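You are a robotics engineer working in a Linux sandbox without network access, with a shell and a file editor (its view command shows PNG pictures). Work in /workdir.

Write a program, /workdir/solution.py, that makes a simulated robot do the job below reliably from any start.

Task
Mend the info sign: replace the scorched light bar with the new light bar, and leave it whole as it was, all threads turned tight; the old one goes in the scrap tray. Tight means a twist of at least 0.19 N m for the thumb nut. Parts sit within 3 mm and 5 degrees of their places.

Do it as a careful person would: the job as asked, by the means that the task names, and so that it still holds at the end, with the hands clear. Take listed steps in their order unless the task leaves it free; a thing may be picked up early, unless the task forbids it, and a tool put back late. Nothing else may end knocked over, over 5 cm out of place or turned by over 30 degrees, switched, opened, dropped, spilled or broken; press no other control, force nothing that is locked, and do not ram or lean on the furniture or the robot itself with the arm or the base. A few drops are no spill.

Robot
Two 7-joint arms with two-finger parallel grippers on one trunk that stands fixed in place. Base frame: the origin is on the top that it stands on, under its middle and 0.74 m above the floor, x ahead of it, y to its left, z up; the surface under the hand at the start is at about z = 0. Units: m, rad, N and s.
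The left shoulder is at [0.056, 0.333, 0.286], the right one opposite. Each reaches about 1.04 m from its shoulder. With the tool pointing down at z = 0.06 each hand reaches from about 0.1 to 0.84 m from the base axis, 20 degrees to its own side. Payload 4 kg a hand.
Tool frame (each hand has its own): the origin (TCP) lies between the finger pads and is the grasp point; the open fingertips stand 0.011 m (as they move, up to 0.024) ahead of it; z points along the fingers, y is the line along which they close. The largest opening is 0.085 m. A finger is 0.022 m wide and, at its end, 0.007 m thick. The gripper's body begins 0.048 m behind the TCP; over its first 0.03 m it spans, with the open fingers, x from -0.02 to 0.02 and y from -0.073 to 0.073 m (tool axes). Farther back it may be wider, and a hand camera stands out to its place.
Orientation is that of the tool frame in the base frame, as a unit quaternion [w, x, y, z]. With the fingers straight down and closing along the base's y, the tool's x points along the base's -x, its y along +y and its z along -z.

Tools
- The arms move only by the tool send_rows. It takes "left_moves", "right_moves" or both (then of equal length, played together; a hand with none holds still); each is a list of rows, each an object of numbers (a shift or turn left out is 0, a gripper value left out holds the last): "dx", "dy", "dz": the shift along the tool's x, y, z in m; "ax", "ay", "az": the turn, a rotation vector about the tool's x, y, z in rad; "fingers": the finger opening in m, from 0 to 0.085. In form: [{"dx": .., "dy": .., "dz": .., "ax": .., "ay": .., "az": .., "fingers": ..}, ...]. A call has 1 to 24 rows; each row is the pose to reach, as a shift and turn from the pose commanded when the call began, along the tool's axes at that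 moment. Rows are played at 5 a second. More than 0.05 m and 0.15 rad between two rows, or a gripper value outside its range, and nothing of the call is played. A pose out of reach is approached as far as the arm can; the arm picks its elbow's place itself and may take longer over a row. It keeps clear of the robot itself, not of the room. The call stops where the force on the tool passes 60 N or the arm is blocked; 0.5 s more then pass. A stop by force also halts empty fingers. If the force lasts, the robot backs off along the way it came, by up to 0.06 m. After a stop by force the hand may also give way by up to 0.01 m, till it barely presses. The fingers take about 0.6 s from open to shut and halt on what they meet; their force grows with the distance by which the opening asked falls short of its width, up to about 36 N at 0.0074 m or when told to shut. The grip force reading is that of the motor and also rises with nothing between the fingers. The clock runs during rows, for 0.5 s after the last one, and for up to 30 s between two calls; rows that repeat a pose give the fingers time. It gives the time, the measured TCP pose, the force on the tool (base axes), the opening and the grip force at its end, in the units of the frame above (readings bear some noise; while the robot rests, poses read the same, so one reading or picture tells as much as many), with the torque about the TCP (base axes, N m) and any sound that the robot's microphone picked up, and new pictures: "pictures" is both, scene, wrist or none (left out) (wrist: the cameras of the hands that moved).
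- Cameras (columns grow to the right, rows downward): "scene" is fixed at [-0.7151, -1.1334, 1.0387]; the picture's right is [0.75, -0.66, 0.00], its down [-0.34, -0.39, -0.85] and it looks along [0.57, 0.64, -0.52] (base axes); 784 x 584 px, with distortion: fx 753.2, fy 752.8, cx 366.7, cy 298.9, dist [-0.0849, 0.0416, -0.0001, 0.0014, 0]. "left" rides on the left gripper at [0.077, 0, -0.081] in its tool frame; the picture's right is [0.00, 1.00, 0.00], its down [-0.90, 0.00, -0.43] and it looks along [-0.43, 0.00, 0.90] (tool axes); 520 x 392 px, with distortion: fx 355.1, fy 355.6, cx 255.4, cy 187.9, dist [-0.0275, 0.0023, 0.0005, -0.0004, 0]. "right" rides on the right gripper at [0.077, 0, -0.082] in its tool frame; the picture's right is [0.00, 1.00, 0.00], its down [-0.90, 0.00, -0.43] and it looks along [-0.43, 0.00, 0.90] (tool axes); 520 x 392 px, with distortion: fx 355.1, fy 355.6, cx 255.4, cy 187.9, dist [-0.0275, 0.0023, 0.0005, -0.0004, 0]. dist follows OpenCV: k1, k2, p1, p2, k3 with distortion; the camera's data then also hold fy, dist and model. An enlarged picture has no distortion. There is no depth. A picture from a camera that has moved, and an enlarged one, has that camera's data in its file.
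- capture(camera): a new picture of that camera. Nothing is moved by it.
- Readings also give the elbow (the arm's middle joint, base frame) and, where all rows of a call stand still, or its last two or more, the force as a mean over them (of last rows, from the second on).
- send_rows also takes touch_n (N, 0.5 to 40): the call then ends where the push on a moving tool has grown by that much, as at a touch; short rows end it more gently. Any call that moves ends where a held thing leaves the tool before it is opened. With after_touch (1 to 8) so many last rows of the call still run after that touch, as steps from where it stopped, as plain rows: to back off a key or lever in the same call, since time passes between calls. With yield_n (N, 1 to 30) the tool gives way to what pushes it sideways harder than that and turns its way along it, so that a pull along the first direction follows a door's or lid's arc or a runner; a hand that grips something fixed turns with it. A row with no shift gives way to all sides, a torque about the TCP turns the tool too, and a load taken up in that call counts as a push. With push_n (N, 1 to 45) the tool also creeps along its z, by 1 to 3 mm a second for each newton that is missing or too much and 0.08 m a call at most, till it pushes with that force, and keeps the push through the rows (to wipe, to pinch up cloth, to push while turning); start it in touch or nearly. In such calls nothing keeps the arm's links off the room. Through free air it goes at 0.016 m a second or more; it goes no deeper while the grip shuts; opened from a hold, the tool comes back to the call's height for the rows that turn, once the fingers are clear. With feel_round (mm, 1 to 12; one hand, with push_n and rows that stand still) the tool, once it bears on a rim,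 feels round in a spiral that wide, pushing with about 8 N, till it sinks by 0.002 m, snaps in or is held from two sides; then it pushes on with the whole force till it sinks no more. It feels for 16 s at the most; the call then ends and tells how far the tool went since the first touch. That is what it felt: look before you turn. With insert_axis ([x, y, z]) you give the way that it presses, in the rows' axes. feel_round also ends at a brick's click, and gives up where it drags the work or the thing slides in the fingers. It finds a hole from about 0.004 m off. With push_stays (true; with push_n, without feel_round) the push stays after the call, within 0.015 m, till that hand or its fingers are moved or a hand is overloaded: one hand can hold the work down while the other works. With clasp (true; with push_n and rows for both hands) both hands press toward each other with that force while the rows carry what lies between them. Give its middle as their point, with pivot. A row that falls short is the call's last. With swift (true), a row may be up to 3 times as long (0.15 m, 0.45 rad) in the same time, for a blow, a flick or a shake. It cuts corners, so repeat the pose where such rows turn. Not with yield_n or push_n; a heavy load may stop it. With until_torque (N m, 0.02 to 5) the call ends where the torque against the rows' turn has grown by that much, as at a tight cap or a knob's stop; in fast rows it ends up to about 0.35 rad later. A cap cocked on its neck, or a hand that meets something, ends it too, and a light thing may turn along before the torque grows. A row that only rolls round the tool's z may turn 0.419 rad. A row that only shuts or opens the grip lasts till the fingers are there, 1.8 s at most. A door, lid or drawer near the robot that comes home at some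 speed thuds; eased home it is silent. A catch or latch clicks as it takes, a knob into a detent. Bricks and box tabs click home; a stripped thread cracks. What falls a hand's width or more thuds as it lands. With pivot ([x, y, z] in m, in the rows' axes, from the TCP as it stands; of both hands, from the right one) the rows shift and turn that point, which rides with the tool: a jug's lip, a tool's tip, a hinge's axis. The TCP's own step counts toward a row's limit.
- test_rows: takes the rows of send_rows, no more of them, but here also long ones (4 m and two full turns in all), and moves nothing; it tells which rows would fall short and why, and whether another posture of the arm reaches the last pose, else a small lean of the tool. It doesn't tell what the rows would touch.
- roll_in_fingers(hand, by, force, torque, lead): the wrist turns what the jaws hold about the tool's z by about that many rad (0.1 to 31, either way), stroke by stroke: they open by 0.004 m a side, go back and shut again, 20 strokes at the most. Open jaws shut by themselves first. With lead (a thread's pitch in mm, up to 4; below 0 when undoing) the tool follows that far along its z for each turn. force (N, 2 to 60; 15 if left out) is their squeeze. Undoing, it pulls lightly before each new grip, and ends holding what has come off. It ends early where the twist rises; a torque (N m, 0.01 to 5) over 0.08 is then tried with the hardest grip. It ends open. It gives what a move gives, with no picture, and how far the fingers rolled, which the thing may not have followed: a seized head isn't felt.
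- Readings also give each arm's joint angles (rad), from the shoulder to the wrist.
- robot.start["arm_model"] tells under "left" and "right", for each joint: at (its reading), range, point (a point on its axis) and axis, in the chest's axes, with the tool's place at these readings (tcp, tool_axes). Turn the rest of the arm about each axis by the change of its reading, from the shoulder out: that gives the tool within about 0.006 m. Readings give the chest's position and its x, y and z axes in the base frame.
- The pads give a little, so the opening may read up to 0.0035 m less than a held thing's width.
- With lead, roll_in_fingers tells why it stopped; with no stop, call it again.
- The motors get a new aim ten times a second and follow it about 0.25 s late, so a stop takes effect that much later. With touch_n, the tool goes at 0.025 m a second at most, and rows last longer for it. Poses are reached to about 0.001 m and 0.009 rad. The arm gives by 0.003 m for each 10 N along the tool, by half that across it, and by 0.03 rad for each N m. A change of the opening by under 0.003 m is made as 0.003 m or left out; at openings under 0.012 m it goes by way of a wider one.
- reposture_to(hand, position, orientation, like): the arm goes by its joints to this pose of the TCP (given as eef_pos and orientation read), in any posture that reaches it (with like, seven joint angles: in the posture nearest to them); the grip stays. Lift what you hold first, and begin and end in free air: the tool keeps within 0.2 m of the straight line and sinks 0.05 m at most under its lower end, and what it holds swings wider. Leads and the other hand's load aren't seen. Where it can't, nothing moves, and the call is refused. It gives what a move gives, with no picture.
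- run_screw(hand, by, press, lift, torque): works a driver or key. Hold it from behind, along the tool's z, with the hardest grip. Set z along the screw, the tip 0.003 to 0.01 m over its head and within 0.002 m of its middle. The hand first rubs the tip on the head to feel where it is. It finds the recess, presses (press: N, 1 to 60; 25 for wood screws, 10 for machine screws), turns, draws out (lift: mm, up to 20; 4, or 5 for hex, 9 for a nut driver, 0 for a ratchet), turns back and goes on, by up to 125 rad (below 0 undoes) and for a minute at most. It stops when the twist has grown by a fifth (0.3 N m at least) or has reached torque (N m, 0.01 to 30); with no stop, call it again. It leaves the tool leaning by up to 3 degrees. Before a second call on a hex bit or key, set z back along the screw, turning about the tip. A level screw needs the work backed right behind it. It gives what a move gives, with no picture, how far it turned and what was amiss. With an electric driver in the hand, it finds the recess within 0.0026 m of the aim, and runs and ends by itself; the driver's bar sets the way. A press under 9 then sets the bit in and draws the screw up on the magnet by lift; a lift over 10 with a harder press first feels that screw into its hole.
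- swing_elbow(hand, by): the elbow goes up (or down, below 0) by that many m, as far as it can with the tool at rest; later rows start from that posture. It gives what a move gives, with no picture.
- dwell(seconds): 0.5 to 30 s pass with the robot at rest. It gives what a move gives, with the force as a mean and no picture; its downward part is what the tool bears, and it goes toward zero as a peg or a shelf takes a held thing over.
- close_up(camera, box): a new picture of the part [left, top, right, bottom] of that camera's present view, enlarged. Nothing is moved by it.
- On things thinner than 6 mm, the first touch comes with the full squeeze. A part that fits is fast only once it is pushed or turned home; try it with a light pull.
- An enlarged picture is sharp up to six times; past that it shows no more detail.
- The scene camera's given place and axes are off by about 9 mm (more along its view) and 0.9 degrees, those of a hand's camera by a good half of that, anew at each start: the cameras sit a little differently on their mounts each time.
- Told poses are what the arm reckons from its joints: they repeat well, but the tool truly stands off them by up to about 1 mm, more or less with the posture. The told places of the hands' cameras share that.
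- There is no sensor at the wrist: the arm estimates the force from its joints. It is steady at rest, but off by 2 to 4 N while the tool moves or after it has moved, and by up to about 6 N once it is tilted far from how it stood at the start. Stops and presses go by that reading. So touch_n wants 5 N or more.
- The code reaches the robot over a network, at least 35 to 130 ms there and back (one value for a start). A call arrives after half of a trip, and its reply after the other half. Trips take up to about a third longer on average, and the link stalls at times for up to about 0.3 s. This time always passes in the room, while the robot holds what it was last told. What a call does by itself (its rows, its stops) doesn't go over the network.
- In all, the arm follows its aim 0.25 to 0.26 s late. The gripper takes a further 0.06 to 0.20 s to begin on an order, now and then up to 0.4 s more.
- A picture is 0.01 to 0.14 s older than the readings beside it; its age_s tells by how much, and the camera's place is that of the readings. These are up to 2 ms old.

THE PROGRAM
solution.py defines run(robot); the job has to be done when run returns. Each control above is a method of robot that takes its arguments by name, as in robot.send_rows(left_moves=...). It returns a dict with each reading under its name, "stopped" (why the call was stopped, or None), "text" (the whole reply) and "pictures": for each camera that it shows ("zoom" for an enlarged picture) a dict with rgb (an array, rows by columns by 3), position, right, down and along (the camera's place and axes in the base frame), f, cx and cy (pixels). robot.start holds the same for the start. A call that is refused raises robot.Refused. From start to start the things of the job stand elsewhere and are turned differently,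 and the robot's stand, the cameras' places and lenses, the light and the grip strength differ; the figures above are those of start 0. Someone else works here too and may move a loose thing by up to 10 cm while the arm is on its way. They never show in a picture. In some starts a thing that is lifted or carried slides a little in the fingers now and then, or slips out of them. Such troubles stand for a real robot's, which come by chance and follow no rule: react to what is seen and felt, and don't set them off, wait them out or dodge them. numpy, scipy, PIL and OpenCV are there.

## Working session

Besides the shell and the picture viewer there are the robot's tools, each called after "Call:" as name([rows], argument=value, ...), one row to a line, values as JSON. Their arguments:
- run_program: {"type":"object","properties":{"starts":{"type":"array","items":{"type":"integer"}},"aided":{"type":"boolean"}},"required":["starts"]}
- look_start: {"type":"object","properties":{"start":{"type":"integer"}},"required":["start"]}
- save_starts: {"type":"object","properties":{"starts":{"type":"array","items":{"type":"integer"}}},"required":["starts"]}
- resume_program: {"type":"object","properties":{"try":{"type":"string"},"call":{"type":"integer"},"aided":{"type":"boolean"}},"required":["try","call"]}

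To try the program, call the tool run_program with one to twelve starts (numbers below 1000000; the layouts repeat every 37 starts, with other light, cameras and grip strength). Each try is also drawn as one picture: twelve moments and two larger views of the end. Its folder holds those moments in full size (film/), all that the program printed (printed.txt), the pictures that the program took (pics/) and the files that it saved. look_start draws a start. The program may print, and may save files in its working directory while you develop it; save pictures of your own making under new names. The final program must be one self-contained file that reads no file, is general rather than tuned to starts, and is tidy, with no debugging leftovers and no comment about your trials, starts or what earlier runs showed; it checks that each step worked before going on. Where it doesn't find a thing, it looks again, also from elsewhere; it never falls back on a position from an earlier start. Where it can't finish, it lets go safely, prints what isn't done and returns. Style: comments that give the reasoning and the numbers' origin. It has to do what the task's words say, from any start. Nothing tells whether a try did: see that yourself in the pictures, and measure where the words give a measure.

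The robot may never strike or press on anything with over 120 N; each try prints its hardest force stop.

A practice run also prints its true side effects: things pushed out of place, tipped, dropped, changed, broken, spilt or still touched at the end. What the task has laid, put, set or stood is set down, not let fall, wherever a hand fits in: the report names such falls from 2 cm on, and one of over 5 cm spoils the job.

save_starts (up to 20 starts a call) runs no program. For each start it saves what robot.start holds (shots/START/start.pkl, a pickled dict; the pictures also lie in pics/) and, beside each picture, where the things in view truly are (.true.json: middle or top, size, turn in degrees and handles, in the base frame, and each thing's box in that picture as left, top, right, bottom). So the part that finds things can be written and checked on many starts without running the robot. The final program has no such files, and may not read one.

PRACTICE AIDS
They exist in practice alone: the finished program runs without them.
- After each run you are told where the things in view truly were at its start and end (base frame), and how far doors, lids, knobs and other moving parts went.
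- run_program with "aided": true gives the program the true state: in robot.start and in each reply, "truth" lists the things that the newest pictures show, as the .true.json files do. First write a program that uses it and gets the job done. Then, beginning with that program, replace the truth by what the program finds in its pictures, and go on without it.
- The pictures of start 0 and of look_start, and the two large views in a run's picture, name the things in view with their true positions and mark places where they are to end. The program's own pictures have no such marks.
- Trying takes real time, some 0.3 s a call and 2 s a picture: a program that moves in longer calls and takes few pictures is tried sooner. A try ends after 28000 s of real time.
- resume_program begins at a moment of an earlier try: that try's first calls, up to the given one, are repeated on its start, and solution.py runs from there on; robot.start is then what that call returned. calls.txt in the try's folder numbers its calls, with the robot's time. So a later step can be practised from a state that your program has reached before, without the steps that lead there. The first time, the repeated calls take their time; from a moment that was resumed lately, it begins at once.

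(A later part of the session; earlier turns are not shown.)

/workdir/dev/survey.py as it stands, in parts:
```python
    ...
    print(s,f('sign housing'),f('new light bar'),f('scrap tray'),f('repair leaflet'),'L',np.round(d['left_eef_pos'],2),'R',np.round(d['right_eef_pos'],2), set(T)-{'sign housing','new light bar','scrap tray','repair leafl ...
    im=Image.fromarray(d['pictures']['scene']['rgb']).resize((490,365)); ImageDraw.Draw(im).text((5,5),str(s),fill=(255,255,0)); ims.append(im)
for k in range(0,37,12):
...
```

View /workdir/dev/sheet0.jpg

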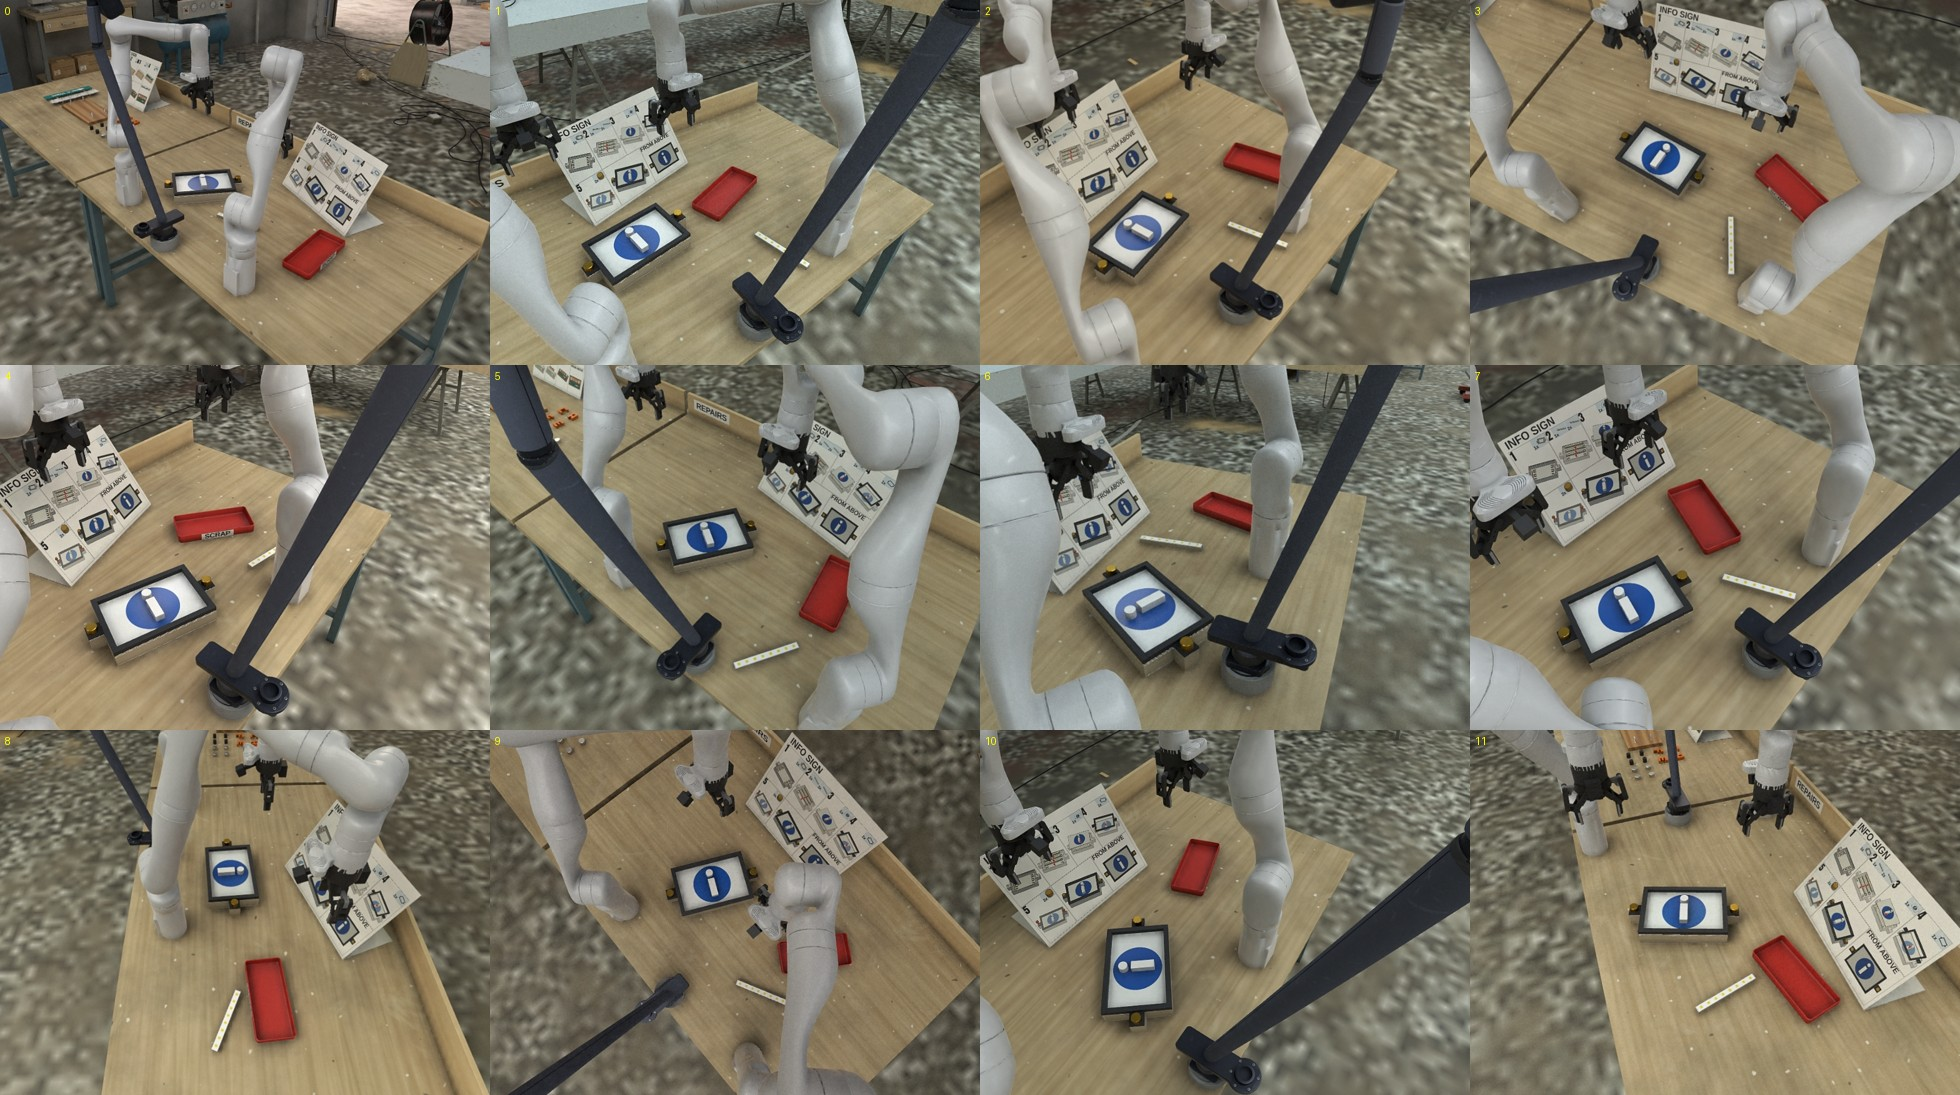

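View /workdir/dev/sheet1.jpg

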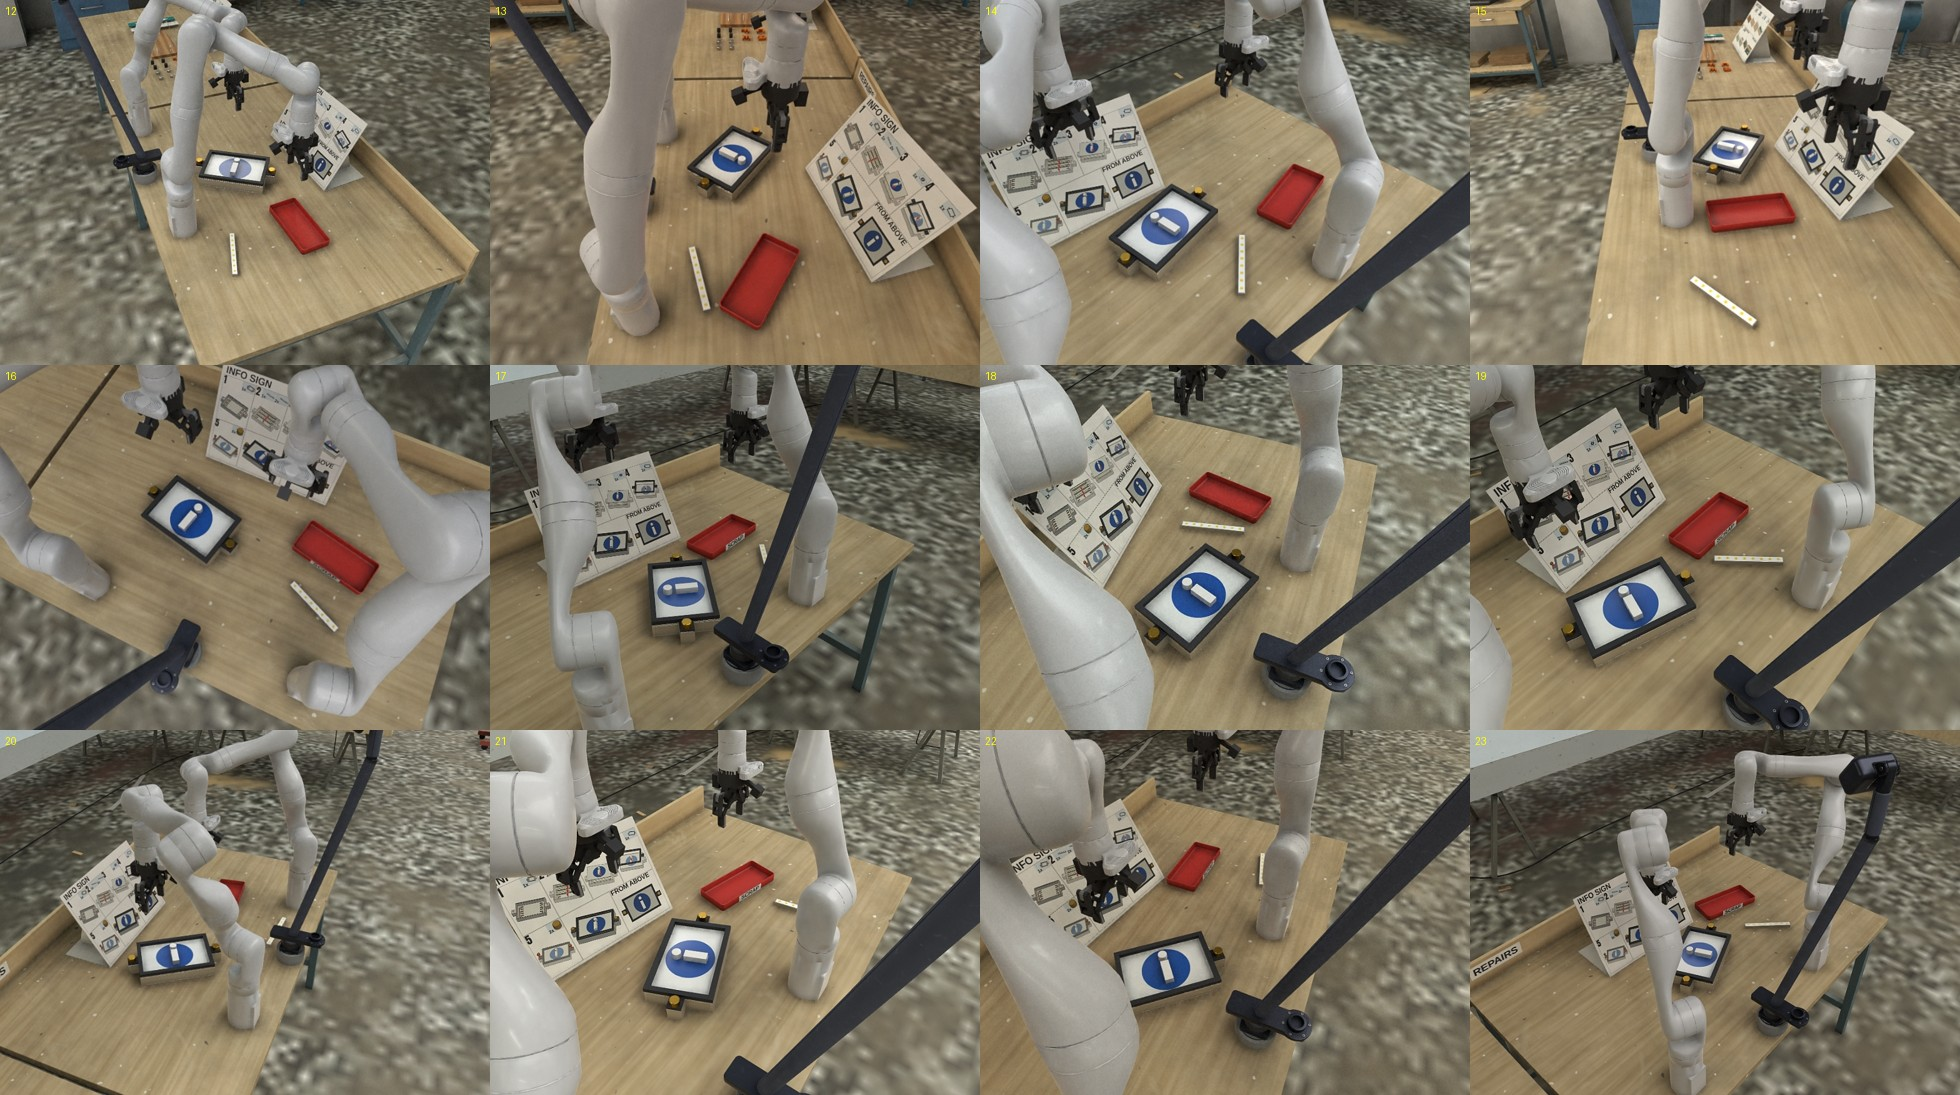

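```bash
cd /workdir; cat > solution.py <<'E'
import numpy as np
from PIL import Image
from scipy.spatial.transform import Rotation as Rot
def q2R(q): return Rot.from_quat([q[1],q[2],q[3],q[0]]).as_matrix()
def R2q(R):
    q=Rot.from_matrix(R).as_quat(); return [q[3],q[0],q[1],q[2]]
def run(robot):
    print([k for k in robot.start.keys()])
    print(robot.start.get('truth'))
    r=robot.close_up(camera='scene',box=[270,0,530,195])
    print(r['text'], r.keys(), {k:v for k,v in r['pictures']['zoom'].items() if k!='rgb'}, r['pictures']['zoom']['rgb'].shape)
    r=robot.close_up(camera='scene',box=[220,180,400,315])
    # look at the leaflet with the left hand
    def pose(p,pitch):
        R=np.diag([-1.,1,-1])
        return Rot.from_rotvec([0,-pitch,0]).as_matrix()@R
    r=robot.reposture_to(hand='right',position=[0.35,-0.35,0.35],orientation=[0,0,1,0])
    r=robot.reposture_to(hand='left',position=[0.36,0.10,0.30],orientation=R2q(pose(0,0.55)))
    print(r['text'])
    r=robot.capture(camera='left')
    for b in ([0,0,260,196],[260,0,520,196],[0,130,260,326],[260,130,520,326],[130,60,390,256]):
        r=robot.close_up(camera='left',box=b)
    print({k:v for k,v in r['pictures']['zoom'].items() if k!='rgb'}, r['pictures']['zoom']['rgb'].shape)
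E
```

```text
(no output)
```

Call:
run_program(starts=[3], aided=true)

```text
start 3: the program ran to its end; ended at 9 s after 10 calls; force stops 0; side effects: none; picture: runs/004_start3/film.png
truly, at the start (base frame, m): sign housing middle [0.337, 0.112, 0.027], turned -97.0 degrees; new light bar middle [0.171, -0.212, 0.008], turned -157.0 degrees; sign face middle [0.337, 0.112, 0.047], turned -97.0 degrees; sign frame middle [0.337, 0.112, 0.047], turned -97.0 degrees; thumb nut middle [0.353, 0.257, 0.053], turned -97.0 degrees; thumb nut middle [0.32, -0.032, 0.053], turned -97.0 degrees; scrap top [0.425, -0.32, 0.004], turned -114.0 degrees; scrap tray middle [0.425, -0.32, 0.014], turned -114.0 degrees; repair leaflet middle [0.713, 0.101, 0.133], turned -85.0 degrees
truly, at the end (base frame, m): sign housing middle [0.337, 0.112, 0.027], turned -97.0 degrees; new light bar middle [0.171, -0.212, 0.008], turned -157.0 degrees; sign face middle [0.337, 0.112, 0.047], turned -97.0 degrees; sign frame middle [0.337, 0.112, 0.047], turned -97.0 degrees; thumb nut middle [0.353, 0.257, 0.053], turned -97.0 degrees; thumb nut middle [0.32, -0.032, 0.053], turned -97.0 degrees; scrap top [0.425, -0.32, 0.004], turned -114.0 degrees; scrap tray middle [0.425, -0.32, 0.014], turned -114.0 degrees; repair leaflet middle [0.713, 0.101, 0.133], turned -85.0 degrees
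, {'name': 'new light bar', 'centre': [0.171, -0.212, 0.008], 'size': [0.18, 0.018, 0.015], 'yaw': -157.0, 'tilt': 0, 'foot_top_z': [0.0, 0.015]}, {'name': 'sign face', 'centre': [0.337, 0.112, 0.047], 'size': [0.243, 0.163, 0.022], 'yaw': -97.0, 'tilt': 0, 'foot_top_z': [0.036, 0.058]}, {'name': 'sign frame', 'centre': [0.337, 0.112, 0.047], 'size': [0.32, 0.17, 0.013], 'yaw': -97.0, 'tilt': 0, 'foot_top_z': [0.04, 0.053]}, {'name': 'thumb nut', 'centre': [0.353, 0.257, 0.053], 'size': [0.025, 0.025, 0.016], 'yaw': -97.0, 'tilt': 0, 'foot_top_z': [0.045, 0.061]}, {'name': 'thumb nut', 'centre': [0.32, -0.032, 0.053], 'size': [0.025, 0.025, 0.016], 'yaw': -97.0, 'tilt': 0, 'foot_top_z': [0.045, 0.061]}, {'name': 'scrap', 'top': [0.425, -0.32, 0.004], 'size': [0.234, 0.104], 'yaw': -114.0}, {'name': 'scrap tray', 'centre': [0.425, -0.32, 0.014], 'size': [0.24, 0.11, 0.028], 'yaw': -114.0, 'tilt': 0, 'foot_top_z': [0.0, 0.028]}, {'name': 'repair leaflet', 'centre': [0.713, 0.101, 0.133], 'size': [0.42, 0.193, 0.265], 'yaw': -85.0, 'tilt': 0, 'foot_top_z': [0.0, 0.265]}]
2.87 times; it has an f, cx and cy of its own dict_keys(['stopped', 'text', '2.87 times; it has an f, cx and cy of its own', 'truth', 'pictures']) {'position': array([-0.0716, -0.2134,  1.022 ]), 'right': array([ 0.4092, -0.9124,  0.    ]), 'down': array([-0.8461, -0.3795, -0.3742]), 'along': array([ 0.3414,  0.1531, -0.9274]), 'f': 1515.7, 'cx': 294.0, 'cy': 884.5, 'age_s': 0.098} (585, 784, 3)
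time_s: 9.1
left_eef_pos: [0.3597, 0.0996, 0.3001]
left_orientation: [0.272, 0.0, 0.962, 0.0]
left_contact_force: [-0.8, 1.1, -2.5]
left_wrist_torque: [-0.04, -0.27, -0.36]
left_grip_width: 0.0851
left_grip_force: 0.1
left_joint angles: [0.222, -0.012, -0.785, 2.049, 0.602, 0.88, 1.794]
left_elbow: [0.0519, 0.3389, 0.7069]
right_eef_pos: [0.3497, -0.35, 0.3498]
right_orientation: [0.002, 0.002, 1.0, -0.001]
right_contact_force: [-0.3, -0.4, 0.3]
right_wrist_torque: [0.06, -0.05, 0.1]
right_grip_width: 0.0851
right_grip_force: 0.0
right_joint angles: [1.817, -0.656, 1.077, 1.796, 0.574, 1.676, 2.361]
right_elbow: [0.1301, -0.573, 0.623]
chest position: [0.0001, -0.0001, 0.2856]
chest axes: [[1.0, 0.0, 0.0], [0.0, 1.0, 0.0], [0.0, 0.0, 1.0]]
{'position': array([0.2525, 0.1001, 0.3292]), 'right': array([-4.e-04,  1.e+00,  8.e-04]), 'down': array([ 5.439e-01, -4.000e-04,  8.391e-01]), 'along': array([ 8.391e-01,  8.000e-04, -5.439e-01]), 'f': 704.9, 'cx': 250.5, 'cy': 255.7, 'age_s': 0.025} (392, 520, 3)
```

```bash
cd /workdir; ls -R runs/004_start3 | head -60; cat runs/004_start3/calls.txt
```

```text
runs/004_start3:
calls.txt
film
film.png
pics
printed.txt
solution.py

runs/004_start3/film:
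00_0s.png
01_0s.png
02_0s.png
03_6s.png
04_6s.png
05_6s.png
06_6s.png
07_6s.png
08_6s.png
09_9s.png
10_9s.png
11_9s.png

runs/004_start3/pics:
000_left.json
000_left.png
000_right.json
000_right.png
000_scene.json
000_scene.png
001_zoom.json
001_zoom.png
002_zoom.json
002_zoom.png
006_left.json
006_left.png
007_zoom.json
007_zoom.png
008_zoom.json
008_zoom.png
009_zoom.json
009_zoom.png
010_zoom.json
010_zoom.png
011_zoom.json
011_zoom.png
1 0.1 s close_up
2 0.1 s close_up
3 5.9 s reposture_to
4 9.1 s reposture_to
5 9.2 s capture
6 9.2 s close_up
7 9.3 s close_up
8 9.3 s close_up
9 9.4 s close_up
10 9.4 s close_up
```

```bash
cd /workdir; cat > dev/mont.py <<'E'
import sys
from PIL import Image, ImageDraw
# usage: mont.py out cols scale files...
out,cols,sc=sys.argv[1],int(sys.argv[2]),float(sys.argv[3])
fs=sys.argv[4:]
ims=[Image.open(f).convert('RGB') for f in fs]
ims=[im.resize((int(im.width*sc),int(im.height*sc)),Image.LANCZOS) for im in ims]
w=max(i.width for i in ims);h=max(i.height for i in ims)
sh=Image.new('RGB',(w*cols,h*((len(ims)+cols-1)//cols)))
for i,(im,f) in enumerate(zip(ims,fs)):
    p=f.split('/'); ImageDraw.Draw(im).text((3,3),(p[1] if len(p)>2 else '')+' '+p[-1],fill=(255,0,255))
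    sh.paste(im,(w*(i%cols),h*(i//cols)))
sh.save(out,quality=92)
E
P=runs/004_start3/pics; python3 dev/mont.py dev/m.jpg 2 1.7 $P/007_zoom.png $P/008_zoom.png $P/009_zoom.png $P/010_zoom.png
```

```text
(no output)
```

View /workdir/dev/m.jpg

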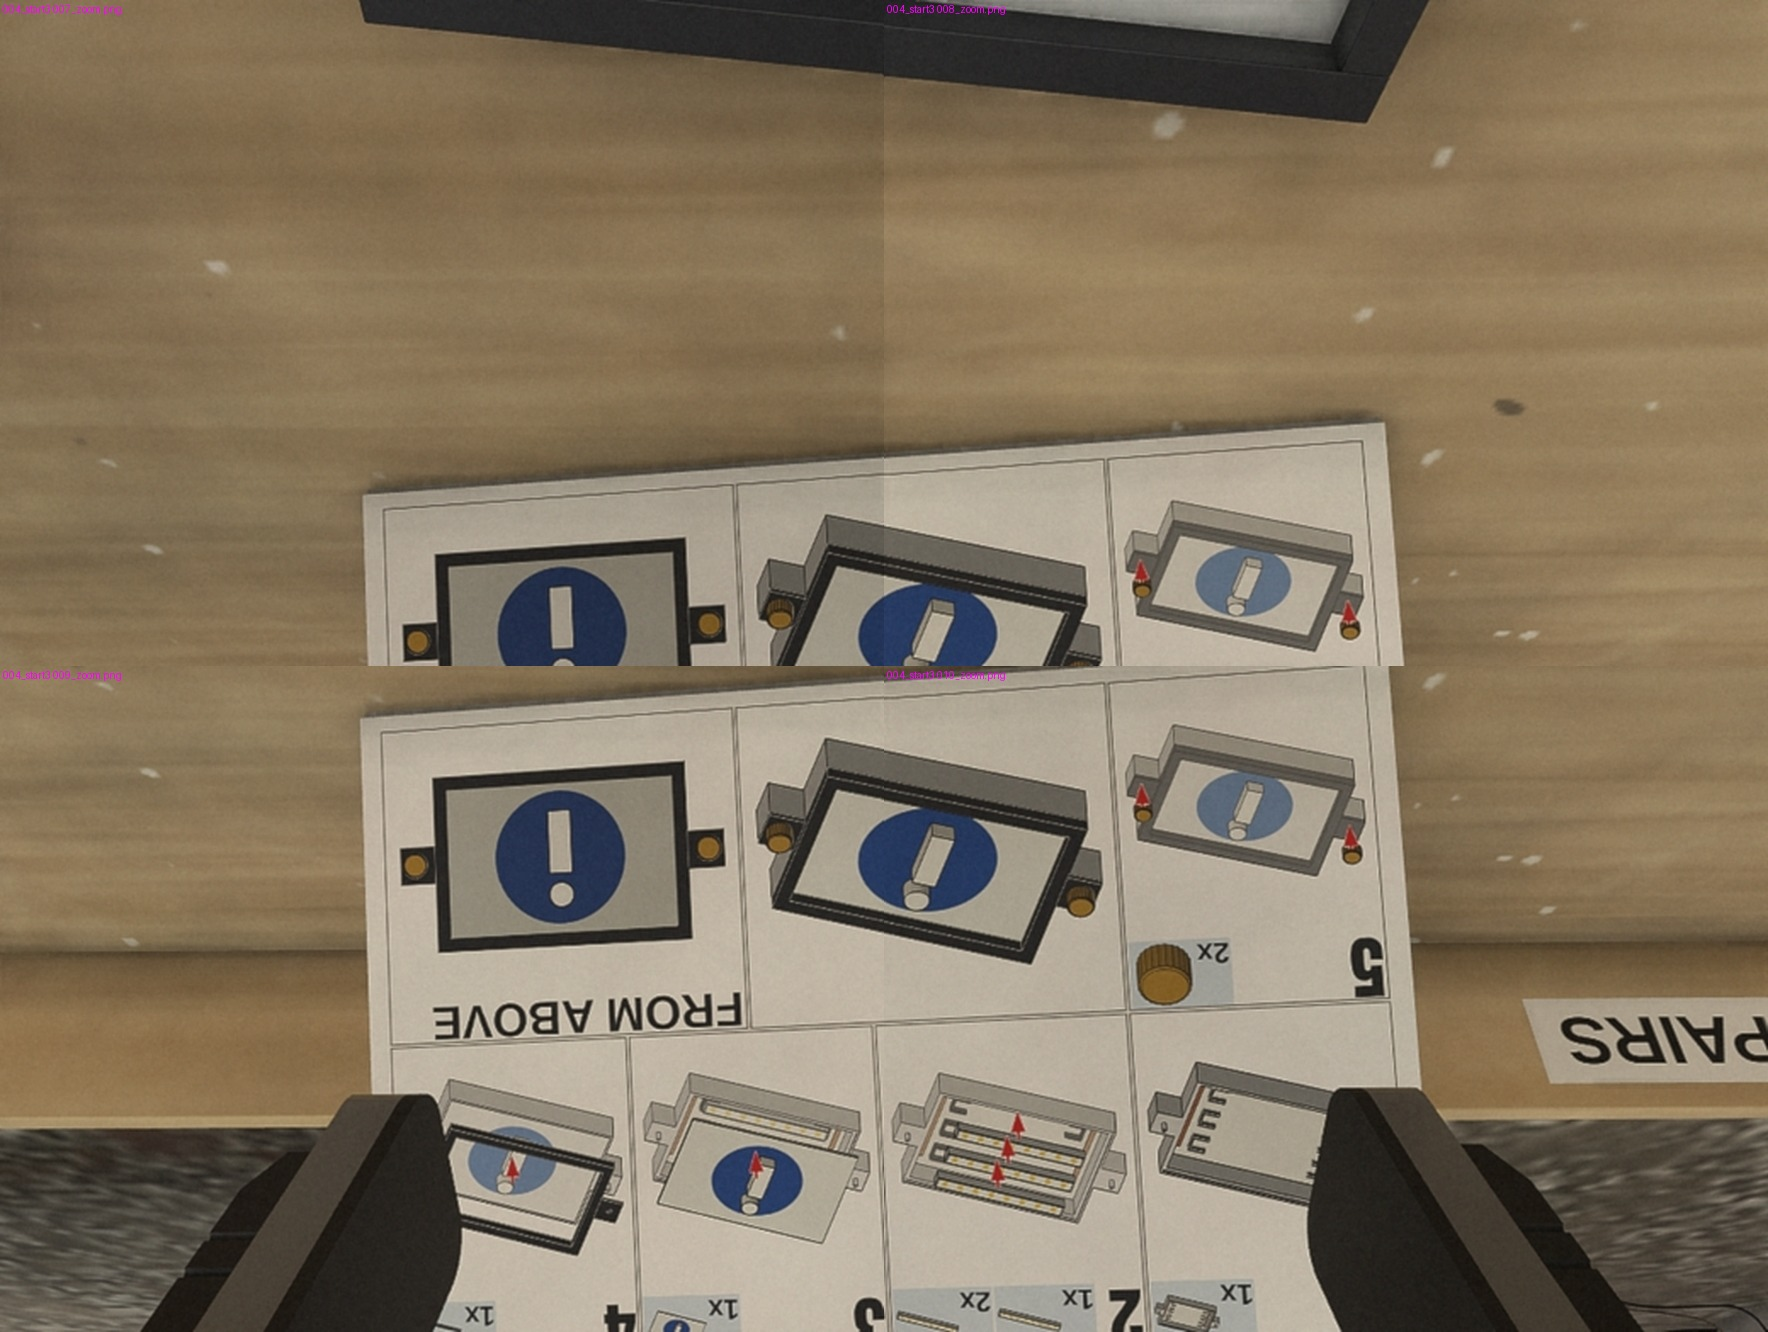

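View /workdir/runs/004_start3/pics/002_zoom.png

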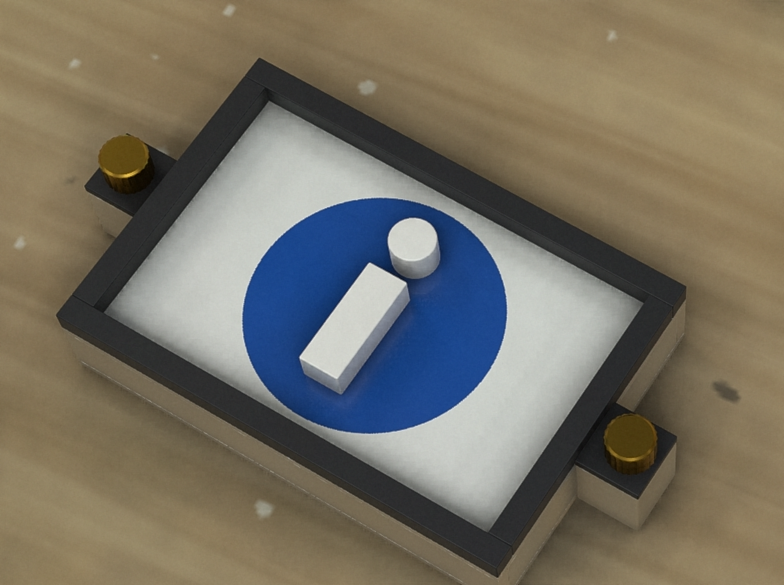

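```bash
cd /workdir; cat > dev/xlib.py <<'E'
import numpy as np, pickle
from scipy.spatial.transform import Rotation as Rot
np.set_printoptions(precision=4,suppress=True,linewidth=160)
def q2R(q): return Rot.from_quat([q[1],q[2],q[3],q[0]]).as_matrix()
def R2q(R):
    q=Rot.from_matrix(R).as_quat(); return [float(q[3]),float(q[0]),float(q[1]),float(q[2])]
def Rz(a): return Rot.from_rotvec([0,0,a]).as_matrix()
def down(yaw,pitch=0.,roll=0.):
    return Rz(yaw)@Rot.from_rotvec([0,pitch,0]).as_matrix()@Rot.from_rotvec([roll,0,0]).as_matrix()@np.diag([-1.,1,-1])
class H:
    def __init__(s,robot,name):
        s.r=robot; s.n=name; s.upd(robot.start); s.shots=[]
    def upd(s,r):
        if s.n+'_eef_pos' in r:
            s.p=np.array(r[s.n+'_eef_pos']); s.R=q2R(r[s.n+'_orientation']); s.F=np.array(r[s.n+'_contact_force']); s.T=np.array(r[s.n+'_wrist_torque'])
            s.w=r[s.n+'_grip_width']; s.gf=r[s.n+'_grip_force']; s.q=np.array(r[s.n+'_joint angles'])
        s.last=r; return r
    def say(s,tag):
        extra=[l for l in s.last['text'].split('\n') if not l.startswith(('left_','right_','chest','time_s'))]
        print(tag,'t',s.last.get('time_s'),s.n,'p',s.p,'F',s.F,'T',s.T,'w',s.w,s.gf,'q',s.q.round(2),s.last['stopped'],extra)
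    def move(s,p=None,R=None,fingers=None,step=0.04,astep=0.13,hold=0,**kw):
        p=s.p if p is None else np.array(p,float); R=s.R if R is None else R
        while True:
            d=s.R.T@(p-s.p); a=Rot.from_matrix(s.R.T@R).as_rotvec()
            n=max(1,int(np.ceil(max(np.linalg.norm(d)/step,np.linalg.norm(a)/astep))))
            m=min(n,24-hold); rows=[]
            for i in list(range(1,m+1))+[m]*hold:
                v=np.r_[d,a]*i/n
                row=dict(zip(['dx','dy','dz','ax','ay','az'],map(float,v)))
                if fingers is not None: row['fingers']=fingers
                rows.append(row)
            r=s.upd(s.r.send_rows(**{s.n+'_moves':rows},**kw))
            if m==n or r['stopped']: return r
    def grip(s,w,n=2):
        return s.upd(s.r.send_rows(**{s.n+'_moves':[{'fingers':w}]*n}))
    def rep(s,p,R,like=None):
        kw={} if like is None else dict(like=list(map(float,like)))
        return s.upd(s.r.reposture_to(hand=s.n,position=list(map(float,p)),orientation=R2q(R),**kw))
    def shot(s,tag,box=None):
        r=s.r.capture(camera=s.n) if box is None else s.r.close_up(camera=s.n,box=box)
        pic=dict(r['pictures'][s.n if box is None else 'zoom']); pic.update(tag=tag,p=s.p,R=s.R,w=s.w,q=s.q,truth=r.get('truth'))
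        s.shots.append(pic); pickle.dump(s.shots,open(f'shots_{s.n}.pkl','wb')); return r
def thing(r,name): 
    t=r['truth']; t=t['things'] if isinstance(t,dict) else t
    return [x for x in t if x['name']==name]
def view_pose(target,yaw,dist,tilt=0.):
    "tool pose whose camera looks at target from dist; tilt = lean of camera axis from vertical"
    R=down(yaw,0.445-tilt)
    ax=R@np.array([-0.4304,0,0.9026]); c=np.array(target)-dist*ax
    return c-R@np.array([0.077,0,-0.081]),R
E
cat > dev/x1.py <<'E'
def run(robot):
    L=H(robot,'left'); Rr=H(robot,'right')
    nuts=[np.array(t['centre']) for t in thing(robot.start,'thumb nut')]
    c=(nuts[0]+nuts[1])/2; ax=nuts[1]-nuts[0]; yaw=np.arctan2(ax[1],ax[0]); print(c,np.degrees(yaw))
    Rr.move([0.35,-0.42,0.33]); Rr.say('park')
    y0=yaw+np.pi/2
    for k,(yw,dist,tilt) in enumerate([(y0,0.33,0.),(y0,0.33,0.445),(y0+0.9,0.36,0.445),(y0+1.57,0.38,0.2),(y0-0.9,0.36,0.445)]):
        p,R=view_pose([c[0],c[1],0.045],yw,dist,tilt)
        L.move(p,R); L.say(f'view{k}'); print('   err',L.p-p,Rot.from_matrix(R.T@L.R).as_rotvec())
        L.move(p,R); print('   err2',L.p-p,Rot.from_matrix(R.T@L.R).as_rotvec())
        L.shot(f'view{k}')
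    # finger tips against the table
    for w in (0.0,0.025,0.05,0.085):
        L.move([0.35,0.40,0.1 if w==0 else 0.04],down(0),fingers=w); L.move([0.35,0.40,0.035],down(0),fingers=w,hold=2); L.say('above')
        L.move([0.35,0.40,0.0],touch_n=6,step=0.002); L.say(f'touch {w}')
        L.move(L.p+[0,0,0.015]); 
    L.move([0.35,0.40,0.15]); 
    for w in (0.085,0.04,0.02,0.0):
        L.grip(w); L.say('w'); L.shot(f'fing{w}')
    L.grip(0.05)
    n=nuts[0]
    L.move([n[0],n[1],0.15],down(y0+np.pi/2)); L.say('over nut'); L.move([n[0],n[1],0.10]); L.shot('nut'); L.shot('nutz',[175,200,335,320])
E
cat dev/xlib.py dev/x1.py > solution.py
```

```text
(no output)
```

Call:
run_program(starts=[3], aided=true)

```text
start 3: the program ran to its end; ended at 56 s after 46 calls; force stops 0; side effects: none; picture: runs/005_start3/film.png
truly, at the start (base frame, m): sign housing middle [0.337, 0.112, 0.027], turned -97.0 degrees; new light bar middle [0.171, -0.212, 0.008], turned -157.0 degrees; sign face middle [0.337, 0.112, 0.047], turned -97.0 degrees; sign frame middle [0.337, 0.112, 0.047], turned -97.0 degrees; thumb nut middle [0.353, 0.257, 0.053], turned -97.0 degrees; thumb nut middle [0.32, -0.032, 0.053], turned -97.0 degrees; scrap top [0.425, -0.32, 0.004], turned -114.0 degrees; scrap tray middle [0.425, -0.32, 0.014], turned -114.0 degrees; repair leaflet middle [0.713, 0.101, 0.133], turned -85.0 degrees
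truly, at the end (base frame, m): sign housing middle [0.337, 0.112, 0.027], turned -97.0 degrees; new light bar middle [0.171, -0.212, 0.008], turned -157.0 degrees; sign face middle [0.337, 0.112, 0.047], turned -97.0 degrees; sign frame middle [0.337, 0.112, 0.047], turned -97.0 degrees; thumb nut middle [0.353, 0.257, 0.053], turned -97.0 degrees; thumb nut middle [0.32, -0.032, 0.053], turned -97.0 degrees; scrap top [0.425, -0.32, 0.004], turned -114.0 degrees; scrap tray middle [0.425, -0.32, 0.014], turned -114.0 degrees; repair leaflet middle [0.713, 0.101, 0.133], turned -85.0 degrees
 0.13] w 0.05 0.2 q [-0.93  0.82 -1.    2.32  1.21  0.72  2.15] None ["left joints allow a turn about the tool's z of: [1.047, -6.283]"]
touch 0.05 t 36.7 left p [0.3498 0.4001 0.021 ] F [ 0.3 -0.5  0. ] T [0.02 0.03 0.04] w 0.05 0.0 q [-0.9   0.85 -0.95  2.32  1.27  0.69  2.1 ] stopped in row 10 (left hand): the force on the tool changed by as much as was asked; the commanded pose now lies on the row's line, as far along as the tool got ["left joints allow a turn about the tool's z of: [1.047, -6.283]", "stopped in row 10 (left hand): the force on the tool changed by as much as was asked; the commanded pose now lies on the row's line, as far along as the tool got"]
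above t 39.8 left p [0.3496 0.3998 0.035 ] F [ 1.1  1.1 -2.2] T [-0.01  0.05 -0.05] w 0.0847 0.1 q [-0.93  0.82 -1.    2.31  1.19  0.72  2.17] None ["left joints allow a turn about the tool's z of: [1.047, -6.283]"]
touch 0.085 t 43.3 left p [0.3498 0.4006 0.0111] F [-0.4  0.3 -0.2] T [-0.05 -0.03 -0.05] w 0.0851 0.3 q [-0.88  0.87 -0.92  2.32  1.31  0.68  2.07] stopped in row 15 (left hand): the force on the tool changed by as much as was asked; the commanded pose now lies on the row's line, as far along as the tool got ["left joints allow a turn about the tool's z of: [1.047, -6.283]", "stopped in row 15 (left hand): the force on the tool changed by as much as was asked; the commanded pose now lies on the row's line, as far along as the tool got"]
w t 46.5 left p [0.3491 0.3998 0.1495] F [-1.2 -0.3 -3.3] T [ 0.07 -0.17 -0.01] w 0.0847 0.1 q [-1.19  0.62 -1.36  2.17  0.75  0.98  2.52] None ["left joints allow a turn about the tool's z of: [1.222, -6.283]"]
w t 47.9 left p [0.349  0.4    0.1491] F [-1.2 -0.3 -3.3] T [ 0.06 -0.17 -0.01] w 0.0403 0.0 q [-1.19  0.62 -1.36  2.17  0.75  0.98  2.52] None ["left joints allow a turn about the tool's z of: [1.222, -6.283]"]
w t 49.3 left p [0.349  0.4    0.1491] F [-1.2 -0.3 -3.3] T [ 0.07 -0.18 -0.01] w 0.0196 0.1 q [-1.19  0.62 -1.36  2.17  0.75  0.98  2.52] None ["left joints allow a turn about the tool's z of: [1.222, -6.283]"]
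w t 50.7 left p [0.349  0.4    0.1491] F [-1.2 -0.4 -3.3] T [ 0.08 -0.17  0.  ] w 0.0 34.7 q [-1.19  0.62 -1.36  2.17  0.75  0.98  2.52] None ["left joints allow a turn about the tool's z of: [1.222, -6.283]"]
over nut t 55.0 left p [0.3529 0.2575 0.1504] F [-1.   0.1 -0.5] T [ 0.03 -0.25  0.01] w 0.0504 0.0 q [-0.47  0.36 -0.89  2.17  0.4   0.78  1.  ] None ["left joints allow a turn about the tool's z of: [3.142, -4.538]"]
```

```bash
cd /workdir; cut -c1-260 runs/005_start3/printed.txt; ls runs/005_start3 runs/005_start3/pics; ls /workdir; P=runs/005_start3/pics; python3 dev/mont.py dev/m.jpg 4 0.95 $(ls $P/*.png | grep -v 000_)
```

```text
[0.3365 0.1125 0.053 ] -96.5142102829997
park t 2.9 right p [ 0.3495 -0.4205  0.3308] F [ 0.3  0.2 -0.2] T [0.   0.01 0.  ] w 0.0851 0.1 q [-1.61  0.35 -1.68  1.77  0.35  1.42  3.01] None ["right joints allow a turn about the tool's z of: [6.283, -0.873]"]
view0 t 4.6 left p [0.3705 0.1087 0.2682] F [ 0.4 -0.6 -0.8] T [0.17 0.05 0.03] w 0.0851 0.0 q [ 0.03  0.65 -0.82  1.38  0.18  1.65  2.42] None ["left joints allow a turn about the tool's z of: [1.396, -6.283]"]
   err [-0.0004  0.0001 -0.0005] [-0.0016 -0.0007  0.0028]
   err2 [-0.      0.0003  0.0006] [ 0.004  -0.0008 -0.0041]
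view1 t 6.7 left p [0.272  0.1198 0.2618] F [ 0.5 -1.3 -2.1] T [0.29 0.04 0.  ] w 0.0851 0.1 q [-0.12  0.1  -0.96  1.96  0.09  1.13  2.38] None ["left joints allow a turn about the tool's z of: [2.094, -5.411]"]
   err [ 0.0001 -0.0001 -0.0001] [-0.004   0.0002  0.0044]
   err2 [0.0002 0.     0.0001] [-0.0018  0.0041 -0.0057]
view2 t 9.5 left p [0.2804 0.0574 0.2893] F [ 0.7 -1.5 -3.5] T [0.43 0.05 0.11] w 0.0851 0.0 q [ 0.19  0.21 -0.83  1.76  0.16  1.24  1.29] None ["left joints allow a turn about the tool's z of: [2.793, -4.538]"]
   err [-0.001   0.0001  0.0004] [ 0.0026 -0.0011  0.0049]
   err2 [ 0.0004 -0.0003  0.0003] [ 0.0034 -0.0029 -0.004 ]
view3 t 12.0 left p [0.3352 0.0931 0.3193] F [-0.7 -1.3 -2.1] T [ 0.11 -0.16 -0.05] w 0.0851 0.0 q [-0.09  0.1  -0.66  1.77 -0.17  1.19  1.18] None ["left joints allow a turn about the tool's z of: [1.92, -4.189]"]
   err [ 0.001   0.0009 -0.0009] [-0.0001 -0.0008 -0.0005]
   err2 [-0.0009 -0.001   0.0002] [-0.0035 -0.0005  0.0034]
view4 t 17.8 left p [0.2959 0.1787 0.2884] F [-1.2 -0.7 -1.9] T [ 0.13 -0.37  0.06] w 0.0851 0.0 q [-0.8   0.41 -1.77  1.93  0.41  1.31  3.06] None ["left joints allow a turn about the tool's z of: [0.873, -6.283]"]
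   err [ 0.0006  0.     -0.0005] [ 0.0052 -0.0029  0.0013]
   err2 [-0.0005 -0.0004  0.0004] [-0.0037 -0.0025  0.0013]
above t 23.6 left p [0.3499 0.4005 0.0352] F [-0.5  0.  -2.2] T [ 0.04 -0.04  0.03] w 0.0 33.1 q [-0.93  0.83 -1.01  2.31  1.21  0.73  2.15] None ["left joints allow a turn about the tool's z of: [1.047, -6.283]"]
touch 0.0 t 25.7 left p [0.3488 0.4007 0.024 ] F [ 0.4 -0.6 -1. ] T [0.05 0.06 0.03] w 0.0 32.5 q [-0.91  0.85 -0.97  2.32  1.26  0.71  2.11] stopped in row 8 (left hand): the force on the tool changed by as much as was asked; the commanded pose now lies on th
above t 28.9 left p [0.3496 0.3998 0.035 ] F [ 0.1  0.4 -1.2] T [-0.08 -0.04  0.04] w 0.0248 0.1 q [-0.93  0.82 -1.    2.31  1.21  0.72  2.15] None ["left joints allow a turn about the tool's z of: [1.047, -6.283]"]
touch 0.025 t 31.0 left p [0.3497 0.3996 0.024 ] F [-0.6  0.1 -0.8] T [-0.05 -0.2  -0.04] w 0.0248 0.2 q [-0.9   0.84 -0.97  2.32  1.26  0.7   2.1 ] stopped in row 8 (left hand): the force on the tool changed by as much as was asked; the commanded pose now lie
above t 34.1 left p [0.3495 0.3996 0.0345] F [-0.3 -1.1 -0.5] T [ 0.19 -0.15  0.13] w 0.05 0.2 q [-0.93  0.82 -1.    2.32  1.21  0.72  2.15] None ["left joints allow a turn about the tool's z of: [1.047, -6.283]"]
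touch 0.05 t 36.7 left p [0.3498 0.4001 0.021 ] F [ 0.3 -0.5  0. ] T [0.02 0.03 0.04] w 0.05 0.0 q [-0.9   0.85 -0.95  2.32  1.27  0.69  2.1 ] stopped in row 10 (left hand): the force on the tool changed by as much as was asked; the commanded pose now lies on 
above t 39.8 left p [0.3496 0.3998 0.035 ] F [ 1.1  1.1 -2.2] T [-0.01  0.05 -0.05] w 0.0847 0.1 q [-0.93  0.82 -1.    2.31  1.19  0.72  2.17] None ["left joints allow a turn about the tool's z of: [1.047, -6.283]"]
touch 0.085 t 43.3 left p [0.3498 0.4006 0.0111] F [-0.4  0.3 -0.2] T [-0.05 -0.03 -0.05] w 0.0851 0.3 q [-0.88  0.87 -0.92  2.32  1.31  0.68  2.07] stopped in row 15 (left hand): the force on the tool changed by as much as was asked; the commanded pose now li
w t 46.5 left p [0.3491 0.3998 0.1495] F [-1.2 -0.3 -3.3] T [ 0.07 -0.17 -0.01] w 0.0847 0.1 q [-1.19  0.62 -1.36  2.17  0.75  0.98  2.52] None ["left joints allow a turn about the tool's z of: [1.222, -6.283]"]
w t 47.9 left p [0.349  0.4    0.1491] F [-1.2 -0.3 -3.3] T [ 0.06 -0.17 -0.01] w 0.0403 0.0 q [-1.19  0.62 -1.36  2.17  0.75  0.98  2.52] None ["left joints allow a turn about the tool's z of: [1.222, -6.283]"]
w t 49.3 left p [0.349  0.4    0.1491] F [-1.2 -0.3 -3.3] T [ 0.07 -0.18 -0.01] w 0.0196 0.1 q [-1.19  0.62 -1.36  2.17  0.75  0.98  2.52] None ["left joints allow a turn about the tool's z of: [1.222, -6.283]"]
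w t 50.7 left p [0.349  0.4    0.1491] F [-1.2 -0.4 -3.3] T [ 0.08 -0.17  0.  ] w 0.0 34.7 q [-1.19  0.62 -1.36  2.17  0.75  0.98  2.52] None ["left joints allow a turn about the tool's z of: [1.222, -6.283]"]
over nut t 55.0 left p [0.3529 0.2575 0.1504] F [-1.   0.1 -0.5] T [ 0.03 -0.25  0.01] w 0.0504 0.0 q [-0.47  0.36 -0.89  2.17  0.4   0.78  1.  ] None ["left joints allow a turn about the tool's z of: [3.142, -4.538]"]
runs/005_start3:
calls.txt
film
film.png
pics
printed.txt
shots_left.pkl
solution.py

runs/005_start3/pics:
000_left.json
000_left.png
000_right.json
000_right.png
000_scene.json
000_scene.png
005_left.json
005_left.png
008_left.json
008_left.png
011_left.json
011_left.png
015_left.json
015_left.png
019_left.json
019_left.png
043_left.json
043_left.png
045_left.json
045_left.png
047_left.json
047_left.png
050_left.json
050_left.png
055_left.json
055_left.png
056_zoom.json
056_zoom.png
dev
pics
runs
shots
solution.py
start0
```

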